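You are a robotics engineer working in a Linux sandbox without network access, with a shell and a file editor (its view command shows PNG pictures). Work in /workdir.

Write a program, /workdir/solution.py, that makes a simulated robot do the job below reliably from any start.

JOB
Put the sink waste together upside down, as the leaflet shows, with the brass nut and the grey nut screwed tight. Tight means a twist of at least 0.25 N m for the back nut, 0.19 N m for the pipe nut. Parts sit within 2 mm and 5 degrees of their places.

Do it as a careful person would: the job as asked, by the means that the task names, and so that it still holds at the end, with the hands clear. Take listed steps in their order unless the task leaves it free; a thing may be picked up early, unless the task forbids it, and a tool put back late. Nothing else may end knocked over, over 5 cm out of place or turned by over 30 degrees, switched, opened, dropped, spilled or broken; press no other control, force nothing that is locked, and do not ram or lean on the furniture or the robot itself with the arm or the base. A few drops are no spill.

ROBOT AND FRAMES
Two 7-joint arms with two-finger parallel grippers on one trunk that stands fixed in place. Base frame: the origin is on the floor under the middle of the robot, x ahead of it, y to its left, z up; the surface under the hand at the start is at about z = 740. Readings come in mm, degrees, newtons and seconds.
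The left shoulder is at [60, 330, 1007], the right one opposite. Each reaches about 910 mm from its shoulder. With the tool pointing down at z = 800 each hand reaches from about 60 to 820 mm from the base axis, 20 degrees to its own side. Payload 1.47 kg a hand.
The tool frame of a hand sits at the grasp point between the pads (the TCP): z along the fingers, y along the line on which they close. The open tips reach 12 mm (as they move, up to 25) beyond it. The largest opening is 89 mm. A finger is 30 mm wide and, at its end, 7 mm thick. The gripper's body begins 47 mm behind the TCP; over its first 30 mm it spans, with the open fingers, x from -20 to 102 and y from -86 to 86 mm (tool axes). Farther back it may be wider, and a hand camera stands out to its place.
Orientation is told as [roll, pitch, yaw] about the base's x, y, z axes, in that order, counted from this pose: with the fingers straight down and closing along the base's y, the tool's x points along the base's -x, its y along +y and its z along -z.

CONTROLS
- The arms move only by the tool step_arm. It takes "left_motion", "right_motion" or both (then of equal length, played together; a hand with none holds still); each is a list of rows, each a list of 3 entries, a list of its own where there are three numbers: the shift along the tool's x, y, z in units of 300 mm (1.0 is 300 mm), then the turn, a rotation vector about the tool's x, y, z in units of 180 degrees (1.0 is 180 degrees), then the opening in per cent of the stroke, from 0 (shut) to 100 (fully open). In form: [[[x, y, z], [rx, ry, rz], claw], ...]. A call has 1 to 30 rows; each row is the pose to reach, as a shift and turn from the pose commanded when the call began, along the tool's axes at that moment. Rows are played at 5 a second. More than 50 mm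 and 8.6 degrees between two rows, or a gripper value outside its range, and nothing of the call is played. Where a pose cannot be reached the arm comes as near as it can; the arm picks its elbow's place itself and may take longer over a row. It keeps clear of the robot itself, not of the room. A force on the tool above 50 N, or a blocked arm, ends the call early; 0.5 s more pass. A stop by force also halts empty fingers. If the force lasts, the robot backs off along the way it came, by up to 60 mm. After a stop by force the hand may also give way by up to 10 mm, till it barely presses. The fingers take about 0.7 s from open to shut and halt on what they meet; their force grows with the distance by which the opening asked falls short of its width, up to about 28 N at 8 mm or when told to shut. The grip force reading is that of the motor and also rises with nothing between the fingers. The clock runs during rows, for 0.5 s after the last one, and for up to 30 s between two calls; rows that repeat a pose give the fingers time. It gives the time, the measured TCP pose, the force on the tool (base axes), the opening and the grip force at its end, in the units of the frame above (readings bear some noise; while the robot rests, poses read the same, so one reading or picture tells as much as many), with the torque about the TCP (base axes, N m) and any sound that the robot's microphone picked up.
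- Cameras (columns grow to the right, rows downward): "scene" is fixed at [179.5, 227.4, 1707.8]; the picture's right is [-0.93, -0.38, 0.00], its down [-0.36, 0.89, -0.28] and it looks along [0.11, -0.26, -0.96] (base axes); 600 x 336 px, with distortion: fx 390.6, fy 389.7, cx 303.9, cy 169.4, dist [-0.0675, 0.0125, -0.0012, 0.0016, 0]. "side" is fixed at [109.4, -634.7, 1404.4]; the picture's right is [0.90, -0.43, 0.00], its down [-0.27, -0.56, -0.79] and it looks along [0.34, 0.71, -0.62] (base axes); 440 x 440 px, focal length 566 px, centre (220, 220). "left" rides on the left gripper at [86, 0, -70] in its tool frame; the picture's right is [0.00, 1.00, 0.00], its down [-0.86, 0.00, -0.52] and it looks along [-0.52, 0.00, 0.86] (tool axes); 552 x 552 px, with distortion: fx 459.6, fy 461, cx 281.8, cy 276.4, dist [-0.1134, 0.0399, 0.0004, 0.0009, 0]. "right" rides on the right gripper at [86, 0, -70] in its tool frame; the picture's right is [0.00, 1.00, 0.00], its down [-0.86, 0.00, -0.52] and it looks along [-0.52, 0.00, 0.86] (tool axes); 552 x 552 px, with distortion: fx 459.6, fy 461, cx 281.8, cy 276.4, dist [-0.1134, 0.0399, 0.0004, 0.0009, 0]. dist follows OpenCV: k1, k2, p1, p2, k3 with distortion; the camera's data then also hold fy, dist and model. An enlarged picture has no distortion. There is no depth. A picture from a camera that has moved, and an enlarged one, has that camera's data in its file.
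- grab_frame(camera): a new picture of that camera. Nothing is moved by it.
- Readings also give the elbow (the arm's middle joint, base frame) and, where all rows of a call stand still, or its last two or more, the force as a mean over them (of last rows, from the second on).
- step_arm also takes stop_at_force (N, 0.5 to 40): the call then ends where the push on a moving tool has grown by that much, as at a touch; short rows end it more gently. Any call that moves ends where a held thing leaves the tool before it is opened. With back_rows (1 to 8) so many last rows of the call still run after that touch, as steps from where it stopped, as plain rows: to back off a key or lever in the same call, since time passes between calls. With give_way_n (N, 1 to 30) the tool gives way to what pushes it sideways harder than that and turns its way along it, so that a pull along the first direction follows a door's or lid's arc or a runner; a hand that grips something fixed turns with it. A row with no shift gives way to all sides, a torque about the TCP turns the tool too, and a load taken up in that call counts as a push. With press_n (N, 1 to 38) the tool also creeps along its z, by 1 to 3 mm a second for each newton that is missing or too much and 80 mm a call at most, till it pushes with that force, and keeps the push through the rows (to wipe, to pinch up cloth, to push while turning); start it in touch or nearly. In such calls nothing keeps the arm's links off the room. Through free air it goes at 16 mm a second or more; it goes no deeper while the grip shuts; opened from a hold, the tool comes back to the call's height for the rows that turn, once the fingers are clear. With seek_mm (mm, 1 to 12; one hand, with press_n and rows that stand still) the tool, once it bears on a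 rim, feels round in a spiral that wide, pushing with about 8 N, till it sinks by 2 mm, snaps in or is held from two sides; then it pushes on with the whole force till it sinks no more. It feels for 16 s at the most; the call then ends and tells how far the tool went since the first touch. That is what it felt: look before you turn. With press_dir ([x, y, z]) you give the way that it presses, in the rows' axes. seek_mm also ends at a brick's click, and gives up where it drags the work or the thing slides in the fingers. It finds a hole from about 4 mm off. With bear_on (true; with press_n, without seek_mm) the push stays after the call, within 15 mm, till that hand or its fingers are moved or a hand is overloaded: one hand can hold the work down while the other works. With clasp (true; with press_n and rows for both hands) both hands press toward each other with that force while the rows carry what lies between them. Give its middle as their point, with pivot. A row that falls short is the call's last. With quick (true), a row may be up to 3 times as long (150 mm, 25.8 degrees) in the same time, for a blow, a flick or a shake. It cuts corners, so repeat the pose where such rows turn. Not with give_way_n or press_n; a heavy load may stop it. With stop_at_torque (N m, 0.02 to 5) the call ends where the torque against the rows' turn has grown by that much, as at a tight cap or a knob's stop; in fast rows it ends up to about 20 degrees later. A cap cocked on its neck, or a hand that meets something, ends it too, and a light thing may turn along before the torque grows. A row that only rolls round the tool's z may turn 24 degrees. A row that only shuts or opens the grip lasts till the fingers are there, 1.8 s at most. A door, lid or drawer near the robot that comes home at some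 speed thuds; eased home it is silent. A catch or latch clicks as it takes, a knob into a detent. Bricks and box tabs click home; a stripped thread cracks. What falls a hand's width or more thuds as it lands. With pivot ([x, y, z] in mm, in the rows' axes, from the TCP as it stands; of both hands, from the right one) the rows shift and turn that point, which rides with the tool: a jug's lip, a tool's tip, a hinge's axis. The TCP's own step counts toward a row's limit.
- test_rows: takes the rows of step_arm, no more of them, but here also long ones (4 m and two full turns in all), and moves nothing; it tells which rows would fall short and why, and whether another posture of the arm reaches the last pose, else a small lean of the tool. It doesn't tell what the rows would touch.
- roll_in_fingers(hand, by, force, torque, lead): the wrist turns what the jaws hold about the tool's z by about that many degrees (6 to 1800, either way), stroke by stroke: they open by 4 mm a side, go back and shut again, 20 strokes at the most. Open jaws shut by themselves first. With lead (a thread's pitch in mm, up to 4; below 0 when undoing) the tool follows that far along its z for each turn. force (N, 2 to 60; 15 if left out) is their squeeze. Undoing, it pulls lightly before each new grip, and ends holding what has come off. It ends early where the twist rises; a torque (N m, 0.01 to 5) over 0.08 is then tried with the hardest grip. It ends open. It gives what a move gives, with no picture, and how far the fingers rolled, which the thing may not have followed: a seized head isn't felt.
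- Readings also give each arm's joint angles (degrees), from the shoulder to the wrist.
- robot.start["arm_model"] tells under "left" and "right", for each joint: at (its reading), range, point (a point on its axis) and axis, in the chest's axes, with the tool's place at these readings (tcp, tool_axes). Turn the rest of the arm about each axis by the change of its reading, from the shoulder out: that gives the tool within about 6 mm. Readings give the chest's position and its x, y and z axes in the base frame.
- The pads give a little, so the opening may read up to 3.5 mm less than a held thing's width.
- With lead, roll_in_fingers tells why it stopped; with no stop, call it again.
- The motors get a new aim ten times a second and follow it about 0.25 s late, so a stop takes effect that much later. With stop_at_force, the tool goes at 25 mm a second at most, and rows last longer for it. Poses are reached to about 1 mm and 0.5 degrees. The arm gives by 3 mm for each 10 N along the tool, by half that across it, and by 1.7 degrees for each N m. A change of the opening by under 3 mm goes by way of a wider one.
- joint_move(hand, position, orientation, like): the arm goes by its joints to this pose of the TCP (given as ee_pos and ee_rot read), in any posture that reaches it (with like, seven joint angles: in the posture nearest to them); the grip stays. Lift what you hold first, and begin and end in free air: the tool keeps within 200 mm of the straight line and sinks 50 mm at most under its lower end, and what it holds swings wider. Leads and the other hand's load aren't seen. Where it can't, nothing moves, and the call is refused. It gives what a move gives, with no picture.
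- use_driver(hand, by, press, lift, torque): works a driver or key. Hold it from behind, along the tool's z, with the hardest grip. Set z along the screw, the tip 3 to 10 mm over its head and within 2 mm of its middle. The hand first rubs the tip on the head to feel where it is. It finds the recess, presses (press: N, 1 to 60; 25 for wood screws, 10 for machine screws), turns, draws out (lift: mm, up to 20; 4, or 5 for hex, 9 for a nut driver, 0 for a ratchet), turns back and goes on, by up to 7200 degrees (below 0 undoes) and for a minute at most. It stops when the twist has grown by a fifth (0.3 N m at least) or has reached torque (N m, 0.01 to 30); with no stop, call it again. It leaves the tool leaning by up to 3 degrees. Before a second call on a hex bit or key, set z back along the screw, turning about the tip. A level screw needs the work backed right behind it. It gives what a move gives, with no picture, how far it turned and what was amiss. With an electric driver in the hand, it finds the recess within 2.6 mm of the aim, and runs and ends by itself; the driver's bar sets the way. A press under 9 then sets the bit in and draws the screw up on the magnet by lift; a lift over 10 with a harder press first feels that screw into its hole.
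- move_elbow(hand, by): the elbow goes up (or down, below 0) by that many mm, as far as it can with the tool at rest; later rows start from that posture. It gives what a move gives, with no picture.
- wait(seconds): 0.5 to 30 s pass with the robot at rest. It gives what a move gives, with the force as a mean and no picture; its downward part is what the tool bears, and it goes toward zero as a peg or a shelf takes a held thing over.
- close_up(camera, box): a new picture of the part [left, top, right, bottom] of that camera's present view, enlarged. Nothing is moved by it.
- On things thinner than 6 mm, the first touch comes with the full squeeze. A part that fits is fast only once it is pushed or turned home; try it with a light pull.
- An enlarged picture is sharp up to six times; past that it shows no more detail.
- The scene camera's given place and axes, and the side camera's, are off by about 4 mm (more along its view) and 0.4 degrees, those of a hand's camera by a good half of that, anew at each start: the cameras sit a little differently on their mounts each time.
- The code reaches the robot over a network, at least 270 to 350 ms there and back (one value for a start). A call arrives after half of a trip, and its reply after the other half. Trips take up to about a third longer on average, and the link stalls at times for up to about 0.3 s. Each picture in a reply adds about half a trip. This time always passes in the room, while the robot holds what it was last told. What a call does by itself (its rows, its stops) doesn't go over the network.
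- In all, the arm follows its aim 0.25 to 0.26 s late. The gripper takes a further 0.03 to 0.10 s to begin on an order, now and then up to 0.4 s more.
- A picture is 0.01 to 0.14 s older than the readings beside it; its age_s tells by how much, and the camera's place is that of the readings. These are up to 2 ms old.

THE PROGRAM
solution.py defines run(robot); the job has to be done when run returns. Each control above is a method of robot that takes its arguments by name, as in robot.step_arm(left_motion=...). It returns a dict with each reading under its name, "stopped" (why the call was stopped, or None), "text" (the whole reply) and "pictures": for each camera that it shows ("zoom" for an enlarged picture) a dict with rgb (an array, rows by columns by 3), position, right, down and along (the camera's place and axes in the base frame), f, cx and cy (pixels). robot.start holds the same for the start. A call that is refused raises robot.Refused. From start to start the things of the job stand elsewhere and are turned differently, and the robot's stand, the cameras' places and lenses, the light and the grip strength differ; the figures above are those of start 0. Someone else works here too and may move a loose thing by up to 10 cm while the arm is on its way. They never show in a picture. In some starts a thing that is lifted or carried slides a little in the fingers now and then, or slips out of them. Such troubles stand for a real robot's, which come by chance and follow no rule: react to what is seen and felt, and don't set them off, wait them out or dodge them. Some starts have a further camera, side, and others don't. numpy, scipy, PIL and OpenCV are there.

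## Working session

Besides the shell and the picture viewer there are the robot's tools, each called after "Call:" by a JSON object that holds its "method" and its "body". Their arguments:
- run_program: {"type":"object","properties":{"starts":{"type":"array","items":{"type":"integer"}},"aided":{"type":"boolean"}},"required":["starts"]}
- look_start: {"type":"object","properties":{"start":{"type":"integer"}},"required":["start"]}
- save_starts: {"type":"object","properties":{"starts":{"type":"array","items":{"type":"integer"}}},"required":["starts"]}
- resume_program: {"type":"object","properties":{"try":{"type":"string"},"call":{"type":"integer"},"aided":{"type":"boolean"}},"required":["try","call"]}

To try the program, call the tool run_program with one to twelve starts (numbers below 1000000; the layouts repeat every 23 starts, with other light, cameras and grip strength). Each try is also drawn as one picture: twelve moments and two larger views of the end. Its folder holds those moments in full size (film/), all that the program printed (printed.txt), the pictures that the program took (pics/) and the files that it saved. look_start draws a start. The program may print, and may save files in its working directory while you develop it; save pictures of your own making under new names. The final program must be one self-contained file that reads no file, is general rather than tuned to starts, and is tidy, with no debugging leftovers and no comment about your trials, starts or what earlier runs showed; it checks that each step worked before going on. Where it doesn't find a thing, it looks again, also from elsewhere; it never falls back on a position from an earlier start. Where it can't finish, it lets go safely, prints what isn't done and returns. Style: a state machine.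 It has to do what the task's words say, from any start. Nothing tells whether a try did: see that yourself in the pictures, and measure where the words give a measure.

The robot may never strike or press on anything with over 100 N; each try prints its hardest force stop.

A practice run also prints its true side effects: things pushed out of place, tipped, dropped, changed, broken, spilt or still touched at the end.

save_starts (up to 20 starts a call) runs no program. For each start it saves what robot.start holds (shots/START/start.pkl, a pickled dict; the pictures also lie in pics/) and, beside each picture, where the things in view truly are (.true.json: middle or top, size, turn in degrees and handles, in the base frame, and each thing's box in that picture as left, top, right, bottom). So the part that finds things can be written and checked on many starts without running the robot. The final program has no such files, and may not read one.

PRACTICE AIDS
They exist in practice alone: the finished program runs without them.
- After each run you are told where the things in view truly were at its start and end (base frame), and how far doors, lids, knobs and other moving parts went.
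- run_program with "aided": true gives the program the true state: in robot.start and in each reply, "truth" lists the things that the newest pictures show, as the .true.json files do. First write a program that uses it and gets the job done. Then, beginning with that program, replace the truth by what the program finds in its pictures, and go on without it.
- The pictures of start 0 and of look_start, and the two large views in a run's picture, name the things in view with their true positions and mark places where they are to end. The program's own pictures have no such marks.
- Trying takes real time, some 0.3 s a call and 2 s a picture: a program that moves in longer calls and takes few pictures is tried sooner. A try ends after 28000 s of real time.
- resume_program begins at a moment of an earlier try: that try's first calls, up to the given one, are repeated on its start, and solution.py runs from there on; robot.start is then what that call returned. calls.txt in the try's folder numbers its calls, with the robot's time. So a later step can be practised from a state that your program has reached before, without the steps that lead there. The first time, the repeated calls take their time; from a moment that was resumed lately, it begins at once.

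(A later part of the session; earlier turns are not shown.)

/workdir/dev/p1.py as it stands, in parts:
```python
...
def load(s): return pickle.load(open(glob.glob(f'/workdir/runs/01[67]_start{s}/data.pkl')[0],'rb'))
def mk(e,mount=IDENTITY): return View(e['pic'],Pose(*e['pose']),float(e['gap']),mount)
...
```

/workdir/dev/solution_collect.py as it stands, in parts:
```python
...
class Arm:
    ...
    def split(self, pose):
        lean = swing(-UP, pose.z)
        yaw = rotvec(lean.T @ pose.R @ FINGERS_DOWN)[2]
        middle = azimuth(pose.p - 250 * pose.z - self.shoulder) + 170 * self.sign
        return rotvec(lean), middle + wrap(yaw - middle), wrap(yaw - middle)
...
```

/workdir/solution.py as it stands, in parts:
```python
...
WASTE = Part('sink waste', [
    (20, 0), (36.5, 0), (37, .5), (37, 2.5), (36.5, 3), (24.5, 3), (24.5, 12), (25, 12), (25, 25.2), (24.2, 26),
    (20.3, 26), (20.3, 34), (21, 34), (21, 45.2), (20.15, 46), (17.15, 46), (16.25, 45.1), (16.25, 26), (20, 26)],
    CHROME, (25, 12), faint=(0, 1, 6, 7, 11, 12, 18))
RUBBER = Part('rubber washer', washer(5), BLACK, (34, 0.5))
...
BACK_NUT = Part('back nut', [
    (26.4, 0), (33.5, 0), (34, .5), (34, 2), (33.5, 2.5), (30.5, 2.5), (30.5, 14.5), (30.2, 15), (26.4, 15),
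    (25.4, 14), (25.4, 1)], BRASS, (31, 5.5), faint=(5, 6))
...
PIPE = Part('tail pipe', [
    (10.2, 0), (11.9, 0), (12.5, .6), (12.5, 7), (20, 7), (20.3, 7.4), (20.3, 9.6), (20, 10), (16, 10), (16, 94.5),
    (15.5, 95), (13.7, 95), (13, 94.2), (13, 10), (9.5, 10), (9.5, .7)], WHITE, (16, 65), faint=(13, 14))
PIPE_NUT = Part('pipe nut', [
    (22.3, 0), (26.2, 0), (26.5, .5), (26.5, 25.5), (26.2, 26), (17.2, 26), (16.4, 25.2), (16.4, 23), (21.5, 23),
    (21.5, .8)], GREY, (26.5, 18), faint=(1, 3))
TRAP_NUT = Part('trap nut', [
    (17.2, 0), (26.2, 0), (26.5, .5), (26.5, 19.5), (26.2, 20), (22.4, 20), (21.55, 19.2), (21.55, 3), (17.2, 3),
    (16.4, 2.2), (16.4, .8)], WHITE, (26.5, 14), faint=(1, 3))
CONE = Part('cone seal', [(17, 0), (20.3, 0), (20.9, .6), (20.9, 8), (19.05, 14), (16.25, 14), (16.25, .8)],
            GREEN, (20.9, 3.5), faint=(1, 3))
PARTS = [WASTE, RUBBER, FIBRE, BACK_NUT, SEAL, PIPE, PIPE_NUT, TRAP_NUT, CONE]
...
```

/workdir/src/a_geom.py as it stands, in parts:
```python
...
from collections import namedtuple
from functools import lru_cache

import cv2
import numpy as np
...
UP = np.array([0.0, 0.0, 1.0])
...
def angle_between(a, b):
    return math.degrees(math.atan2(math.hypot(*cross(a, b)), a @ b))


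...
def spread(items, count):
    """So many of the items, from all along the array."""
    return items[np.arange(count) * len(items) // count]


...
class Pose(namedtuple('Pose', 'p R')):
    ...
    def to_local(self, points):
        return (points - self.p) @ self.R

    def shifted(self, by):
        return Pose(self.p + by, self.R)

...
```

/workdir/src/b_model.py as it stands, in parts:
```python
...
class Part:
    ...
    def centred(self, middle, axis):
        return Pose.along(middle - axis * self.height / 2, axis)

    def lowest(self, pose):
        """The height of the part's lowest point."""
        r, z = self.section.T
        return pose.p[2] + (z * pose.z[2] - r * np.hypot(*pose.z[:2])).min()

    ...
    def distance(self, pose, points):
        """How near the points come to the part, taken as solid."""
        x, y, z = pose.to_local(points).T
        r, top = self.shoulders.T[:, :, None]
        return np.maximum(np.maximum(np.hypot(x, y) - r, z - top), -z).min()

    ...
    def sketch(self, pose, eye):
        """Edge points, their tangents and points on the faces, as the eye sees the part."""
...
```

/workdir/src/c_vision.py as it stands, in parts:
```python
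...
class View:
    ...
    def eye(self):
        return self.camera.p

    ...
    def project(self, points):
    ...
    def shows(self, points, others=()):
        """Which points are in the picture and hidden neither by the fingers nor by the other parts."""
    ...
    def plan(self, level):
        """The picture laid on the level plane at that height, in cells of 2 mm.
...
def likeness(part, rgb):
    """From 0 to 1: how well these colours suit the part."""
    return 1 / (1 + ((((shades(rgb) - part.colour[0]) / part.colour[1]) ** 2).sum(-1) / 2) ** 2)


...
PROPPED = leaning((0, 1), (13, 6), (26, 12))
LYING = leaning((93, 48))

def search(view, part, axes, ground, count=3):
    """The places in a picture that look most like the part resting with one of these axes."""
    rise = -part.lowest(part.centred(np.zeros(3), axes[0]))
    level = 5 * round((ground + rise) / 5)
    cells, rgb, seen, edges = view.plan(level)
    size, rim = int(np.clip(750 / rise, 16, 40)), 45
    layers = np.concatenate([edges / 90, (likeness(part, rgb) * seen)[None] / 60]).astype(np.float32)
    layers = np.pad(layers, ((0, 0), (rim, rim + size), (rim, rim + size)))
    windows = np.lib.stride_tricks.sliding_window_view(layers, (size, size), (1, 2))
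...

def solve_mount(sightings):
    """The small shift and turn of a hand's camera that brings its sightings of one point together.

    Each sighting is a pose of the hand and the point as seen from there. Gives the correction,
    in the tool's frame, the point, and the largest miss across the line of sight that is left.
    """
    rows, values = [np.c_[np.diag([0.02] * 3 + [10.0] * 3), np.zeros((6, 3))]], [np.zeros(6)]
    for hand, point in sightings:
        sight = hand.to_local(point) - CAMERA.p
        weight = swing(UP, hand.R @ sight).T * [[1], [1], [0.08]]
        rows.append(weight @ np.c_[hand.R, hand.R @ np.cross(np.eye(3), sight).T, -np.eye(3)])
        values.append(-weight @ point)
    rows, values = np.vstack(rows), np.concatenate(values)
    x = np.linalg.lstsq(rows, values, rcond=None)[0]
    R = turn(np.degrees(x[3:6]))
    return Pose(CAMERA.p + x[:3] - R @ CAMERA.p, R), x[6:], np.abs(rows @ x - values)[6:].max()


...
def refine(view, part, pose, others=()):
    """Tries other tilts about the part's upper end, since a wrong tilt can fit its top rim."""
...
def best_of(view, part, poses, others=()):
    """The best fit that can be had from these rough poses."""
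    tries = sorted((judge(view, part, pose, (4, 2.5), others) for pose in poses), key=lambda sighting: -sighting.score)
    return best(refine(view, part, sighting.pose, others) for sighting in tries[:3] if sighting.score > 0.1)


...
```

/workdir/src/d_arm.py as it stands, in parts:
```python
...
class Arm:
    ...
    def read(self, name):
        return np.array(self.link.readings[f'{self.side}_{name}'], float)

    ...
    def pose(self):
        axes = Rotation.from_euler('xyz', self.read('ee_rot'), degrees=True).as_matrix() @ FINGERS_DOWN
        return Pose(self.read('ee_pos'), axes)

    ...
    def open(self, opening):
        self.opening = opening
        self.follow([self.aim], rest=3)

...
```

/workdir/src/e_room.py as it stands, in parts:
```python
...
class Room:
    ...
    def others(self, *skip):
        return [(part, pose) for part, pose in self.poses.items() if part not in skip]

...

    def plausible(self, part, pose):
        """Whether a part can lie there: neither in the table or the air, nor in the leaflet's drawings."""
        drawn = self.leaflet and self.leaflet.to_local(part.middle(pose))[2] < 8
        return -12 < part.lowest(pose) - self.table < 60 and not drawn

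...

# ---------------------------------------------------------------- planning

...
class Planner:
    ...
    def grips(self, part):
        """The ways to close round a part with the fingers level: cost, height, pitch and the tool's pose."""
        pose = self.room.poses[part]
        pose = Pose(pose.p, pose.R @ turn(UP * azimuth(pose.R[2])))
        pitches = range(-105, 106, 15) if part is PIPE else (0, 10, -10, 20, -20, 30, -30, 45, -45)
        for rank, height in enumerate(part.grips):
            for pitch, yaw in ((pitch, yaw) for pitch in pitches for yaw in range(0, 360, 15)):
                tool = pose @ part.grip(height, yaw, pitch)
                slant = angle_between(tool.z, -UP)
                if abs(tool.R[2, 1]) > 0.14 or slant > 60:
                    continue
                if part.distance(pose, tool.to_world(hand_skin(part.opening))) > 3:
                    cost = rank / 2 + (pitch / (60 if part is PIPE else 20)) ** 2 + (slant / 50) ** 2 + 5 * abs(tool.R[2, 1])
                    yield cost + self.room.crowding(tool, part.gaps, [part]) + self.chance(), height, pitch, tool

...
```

```bash
cd /workdir; python - <<'E'
s=open('src/c_vision.py').read()
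a=s.index('def search('); b=s.index('def solve_mount')
s=s[:a]+'''def search(view, part, axes, ground, count, region=lambda point: True, possible=lambda pose: True):
    """The poses in a picture that look most like the part resting with one of these axes."""
    rise = -part.lowest(part.centred(np.zeros(3), axes[0]))
    level = 10 * round((ground + rise) / 10)
    cells, rgb, seen, edges = view.plan(level)
    size, rim, colour = int(np.clip(750 / rise, 16, 40)), 45, likeness(part, rgb) * seen
    layers = np.concatenate([edges / 90, colour[None] / 60]).astype(np.float32)
    layers = np.pad(layers, ((0, 0), (rim, rim + size), (rim, rim + size)))
    windows = np.lib.stride_tricks.sliding_window_view(layers, (size, size), (1, 2))
    busy = cv2.blur(np.maximum(edges, 0).max(0), (35, 35)) * cv2.blur(colour, (35, 35))
    hits, chosen = [], []
    for i, j in product(range(0, len(cells), size), repeat=2):
        middle = cells[i, j] + [size, size, 0]
        if busy[i:i + size, j:j + size].max() < 0.004 or not region(middle):
            continue
        for axis in axes:
            points, tangents, faces = part.sketch(part.centred(middle, axis), view.eye)
            rays = np.vstack([spread(points, 90), spread(faces, 40), spread(points + tangents, 90)]) - view.eye
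            marks = (view.eye + rays * (level - view.eye[2]) / rays[:, 2:] - middle)[:, :2]
            run = marks[130:] - marks[:90]
            layer = np.r_[np.round(np.arctan2(run[:, 1], run[:, 0]) * 8 / np.pi).astype(int) % 8, [8] * 40]
            dj, di = np.clip(np.round(marks[:130] / 2), -rim, rim).astype(int).T + rim
            score = windows[layer, i + di, j + dj].sum(0)
            down, right = np.unravel_index(score.argmax(), score.shape)
            hits.append((score.max(), cells[i, j] + [2 * right, 2 * down, 0], axis))
    for score, middle, axis in sorted(hits, key=lambda hit: -hit[0]):
        if len(chosen) == count or score < 0.3:
            break
        if all(np.linalg.norm(middle - part.middle(pose)) > 12 for pose in chosen) and possible(part.centred(middle, axis)):
            chosen.append(part.centred(middle, axis))
    return chosen


'''+s[b:]
s=s.replace("hits.append((score.max()","hits.append((score.max()")
open('src/c_vision.py','w').write(s)
s=open('src/a_geom.py').read()
s=s.replace("from functools import lru_cache\n","from functools import lru_cache\nfrom itertools import product\n")
open('src/a_geom.py','w').write(s)
s=open('src/e_room.py').read()
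a=s.index('    def plausible('); b=s.index('# ---------------------------------------------------------------- planning')
s=s[:a]+'''    def before_leaflet(self, point, margin=-25):
        return not self.leaflet or self.leaflet.to_local(point)[2] > margin

    def possible(self, part, pose):
        """Whether a part can be there: not in the table, the air, another part or the leaflet's drawings."""
        return (-15 < part.lowest(pose) - self.table < 60 and self.before_leaflet(part.middle(pose), 8)
                and all(other.distance(there, part.points(pose)) > -5 for other, there in self.others(part)))


'''+s[b:]
s=s.replace("for pitch, yaw in ((pitch, yaw) for pitch in pitches for yaw in range(0, 360, 15)):","for pitch, yaw in product(pitches, range(0, 360, 15)):")
open('src/e_room.py','w').write(s)
E
cat > dev/p3.py <<'E'
exec(open('/workdir/dev/p1.py').read().split('def one')[0])
BY={p.name:p for p in PARTS}
def one(s):
    data,T=load(s); mounts={}; out=''
    W=WASTE.centred(np.array(T['sink waste']['centre'],float),UP)
    for side in ('left','right'):
        S=[]
        for k in range(6):
            v=mk(data[f'cal_{side}{k}_zoom']); g=best_of(v,WASTE,[W.shifted(np.array([2,-3,2]))])
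            if g.score>SEEN: S.append((v.hand,WASTE.middle(g.pose)))
        mounts[side],mid,miss=solve_mount(S)
    R=[]
    for n,part in BY.items():
        k=f'hover_{n}_zoom'
        if k not in data: continue
        v=mk(data[k],mounts[data[k]['side']]); c=np.array(T[n]['centre'],float)
        for other in [part]+([q for q in (TRAP_NUT,PIPE_NUT,RUBBER) if q is not part] if part in (TRAP_NUT,PIPE_NUT) else []):
            P=[p for axes in ([PROPPED,LYING] if other is PIPE else [PROPPED]) for p in search(v,other,axes,744,1,lambda p:np.linalg.norm(p-c)<70,lambda p:np.linalg.norm(other.middle(p)-c)<25)]
            g=best_of(v,other,P)
            R.append((n,other.name,s,g.score,(other.middle(g.pose)-c) if g.score else np.zeros(3),angle_between(g.pose.z,UP) if g.score else 0,T[n].get('tilt')))
    return R
if __name__=='__main__':
    R=sum(Pool(2).map(one,range(46,69)),[])
    for key in sorted({r[:2] for r in R}):
        L=[r for r in R if r[:2]==key]
        print(key,' '.join('%.2f'%r[3] for r in L))
        if key[0]==key[1]:
            E=np.array([r[4] for r in L if r[3]>.35]); print('    mean',E.mean(0),'std',E.std(0),'max',np.abs(E).max(0),'tilt err',[round(r[5]-r[6]) for r in L])
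E
export OMP_NUM_THREADS=1; time python dev/p3.py
```

```text
('back nut', 'back nut') 0.78 0.46 0.52 0.49 0.48 0.49 0.69 0.59 0.69 0.75 0.79 0.49 0.74 0.58 0.45 0.57 0.74 0.54 0.49 0.49 0.53 0.77 0.67
    mean [-0.1 -1.7 -0.8] std [0.7 1.6 2.2] max [1.6 4.4 4.2] tilt err [2, 37, 37, 38, 36, 37, 0, -1, 2, 2, 2, 37, 2, 35, 36, -1, 2, 37, 37, 36, 37, 2, 0]
('collar seal', 'collar seal') 0.85 0.78 0.78 0.83 0.75 0.83 0.84 0.71 0.80 0.80 0.87 0.83 0.78 0.90 0.78 0.84 0.78 0.87 0.85 0.81 0.77 0.79 0.78
    mean [0.  0.1 0.3] std [0.6 0.6 1.2] max [1.6 1.3 3.3] tilt err [1, 1, -1, 0, 1, 1, 1, 1, 1, 1, 0, 0, 1, 1, 1, 1, 0, 1, 1, 1, 1, 1, 0]
('cone seal', 'cone seal') 0.46 0.85 0.91 0.90 0.81 0.87 0.85 0.88 0.93 0.90 0.89 0.87 0.87 0.88 0.91 0.85 0.91 0.86 0.91 0.91 0.92 0.88 0.89
    mean [-0.2  0.   0.3] std [0.3 0.7 1. ] max [0.7 2.6 2.6] tilt err [31, 0, 1, -1, 1, -1, 1, 1, 1, 1, 0, 0, 1, 1, 1, -1, 1, 1, 0, 1, 1, 0, 1]
('pipe nut', 'pipe nut') 0.78 0.75 0.73 0.80 0.76 0.84 0.77 0.80 0.68 0.82 0.79 0.81 0.68 0.78 0.77 0.63 0.81 0.82 0.83 0.82 0.83 0.77 0.73
    mean [-0.1  0.4  1.1] std [0.6 0.5 0.9] max [1.7 1.1 2.6] tilt err [0, 1, 0, 0, 0, 0, 1, 0, 1, 0, 0, 0, 0, 0, 0, 0, 0, 1, 1, -1, 1, 0, 0]
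('pipe nut', 'rubber washer') 0.18 0.10 0.17 0.00 0.14 0.22 0.00 0.00 0.13 0.17 0.00 0.00 0.14 0.15 0.00 0.16 0.21 0.21 0.00 0.00 0.24 0.00 0.00
('pipe nut', 'trap nut') 0.21 0.27 0.27 0.25 0.22 0.25 0.24 0.28 0.27 0.26 0.19 0.30 0.25 0.26 0.26 0.22 0.25 0.30 0.29 0.23 0.25 0.22 0.24
('rubber washer', 'rubber washer') 0.83 0.74 0.82 0.80 0.75 0.80 0.83 0.72 0.71 0.75 0.82 0.82 0.77 0.83 0.74 0.70 0.79 0.84 0.81 0.79 0.83 0.72 0.74
    mean [-0.2  0.   0.9] std [0.8 0.6 1.1] max [1.8 1.5 3.8] tilt err [0, 0, 0, 0, 0, 0, 0, 1, 0, 0, 0, 0, 0, 0, 0, 0, 0, 0, 0, 0, 0, 0, 0]
('tail pipe', 'tail pipe') 0.75 0.79 0.72 0.80 0.77 0.82 0.69 0.76 0.77 0.81 0.73 0.83 0.76 0.79 0.79 0.73 0.84 0.78 0.81 0.81 0.79 0.79 0.71
    mean [-0.1  0.3  0.4] std [0.5 0.4 1.1] max [1.4 1.1 2.4] tilt err [0, 0, 0, 0, 0, 0, -1, -2, 0, 0, -1, 0, 0, 0, 0, 0, 0, 0, 0, 0, 0, 0, -1]
('trap nut', 'pipe nut') 0.38 0.47 0.41 0.32 0.47 0.47 0.43 0.55 0.40 0.41 0.51 0.49 0.46 0.30 0.50 0.30 0.48 0.40 0.35 0.35 0.42 0.29 0.49
('trap nut', 'rubber washer') 0.19 0.00 0.00 0.17 0.00 0.00 0.00 0.00 0.20 0.00 0.00 0.17 0.00 0.19 0.00 0.17 0.00 0.00 0.14 0.00 0.25 0.00 0.00
('trap nut', 'trap nut') 0.71 0.71 0.73 0.73 0.70 0.75 0.72 0.75 0.72 0.75 0.74 0.72 0.70 0.71 0.73 0.71 0.73 0.71 0.73 0.74 0.79 0.73 0.69
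    mean [-0.1  0.5  1. ] std [0.4 0.4 1. ] max [1.  1.2 2.6] tilt err [1, 0, 1, 0, 0, 0, 0, 0, 1, 0, 1, 0, 0, 0, 0, 0, 0, 0, 0, 0, 0, 0, 0]
real	1m48.302s
user	3m19.461s
sys	0m1.965s
```

```bash
cd /workdir; cat > dev/ov.py <<'E'
def overlay(view,items,up=1):
    im=cv2.resize(view.rgb,None,fx=up,fy=up,interpolation=cv2.INTER_CUBIC)
    for k,(part,pose) in enumerate(items):
        if pose is None: continue
        pts=part.sketch(pose,view.eye)[0]; pts=pts[view.shows(pts,[i for i in items[:k]+items[k+1:] if i[1] is not None])]
        for u,v in (view.project(pts)+.5)*up-.5: cv2.circle(im,(int(u*16),int(v*16)),14,(255,0,255),-1,cv2.LINE_AA,4)
    return im
def imsave(f,ims,cols):
    h=max(i.shape[0] for i in ims);w=max(i.shape[1] for i in ims)
    M=np.zeros((h*((len(ims)+cols-1)//cols),w*cols,3),np.uint8)
    for k,i in enumerate(ims): M[k//cols*h:k//cols*h+i.shape[0],k%cols*w:k%cols*w+i.shape[1]]=i
    cv2.imwrite(f,M[...,::-1])
E
cat > dev/p4.py <<'E'
exec(open('/workdir/dev/p1.py').read().split('def one')[0]); exec(open('/workdir/dev/ov.py').read())
ims=[]
for s,part in ((47,BACK_NUT),(48,BACK_NUT),(46,CONE)):
    data,T=load(s); n=part.name
    v=mk(data[f'hover_{n}_zoom']); c=np.array(T[n]['centre'],float)
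    P=search(v,part,PROPPED,744,1,lambda p:np.linalg.norm(p-c)<70,lambda p:np.linalg.norm(part.middle(p)-c)<25)
    print(part.middle(P[0])-c,P[0].z)
    g=best_of(v,part,P); h=refine(v,part,part.centred(c,UP)); print(g.score,part.middle(g.pose)-c,h.score,part.middle(h.pose)-c)
    ims+=[overlay(v,[(part,q)]) for q in (P[0],g.pose,h.pose)]
imsave('/workdir/view/a.png',ims,3)
E
export OMP_NUM_THREADS=1; python dev/p4.py
```

```text
[ 1.9  1.1 -5. ] [ 0.  -0.4  0.9]
0.7272723601509437 [ 2.1 -1.4  3. ] 0.7233686960350513 [ 2.1 -1.4  3. ]
[ 0.7  2.9 -5. ] [ 0.  -0.2  1. ]
0.800482215421432 [ 1.3  1.9 -2.3] 0.797363614588029 [ 1.3  1.9 -2.3]
[-0.5  0.2 -5. ] [ 0.  -0.4  0.9]
0.34244458305910386 [-1.2 -1.2 -8. ] 0.8952300882049337 [ 0.2 -2.3  0.6]
```

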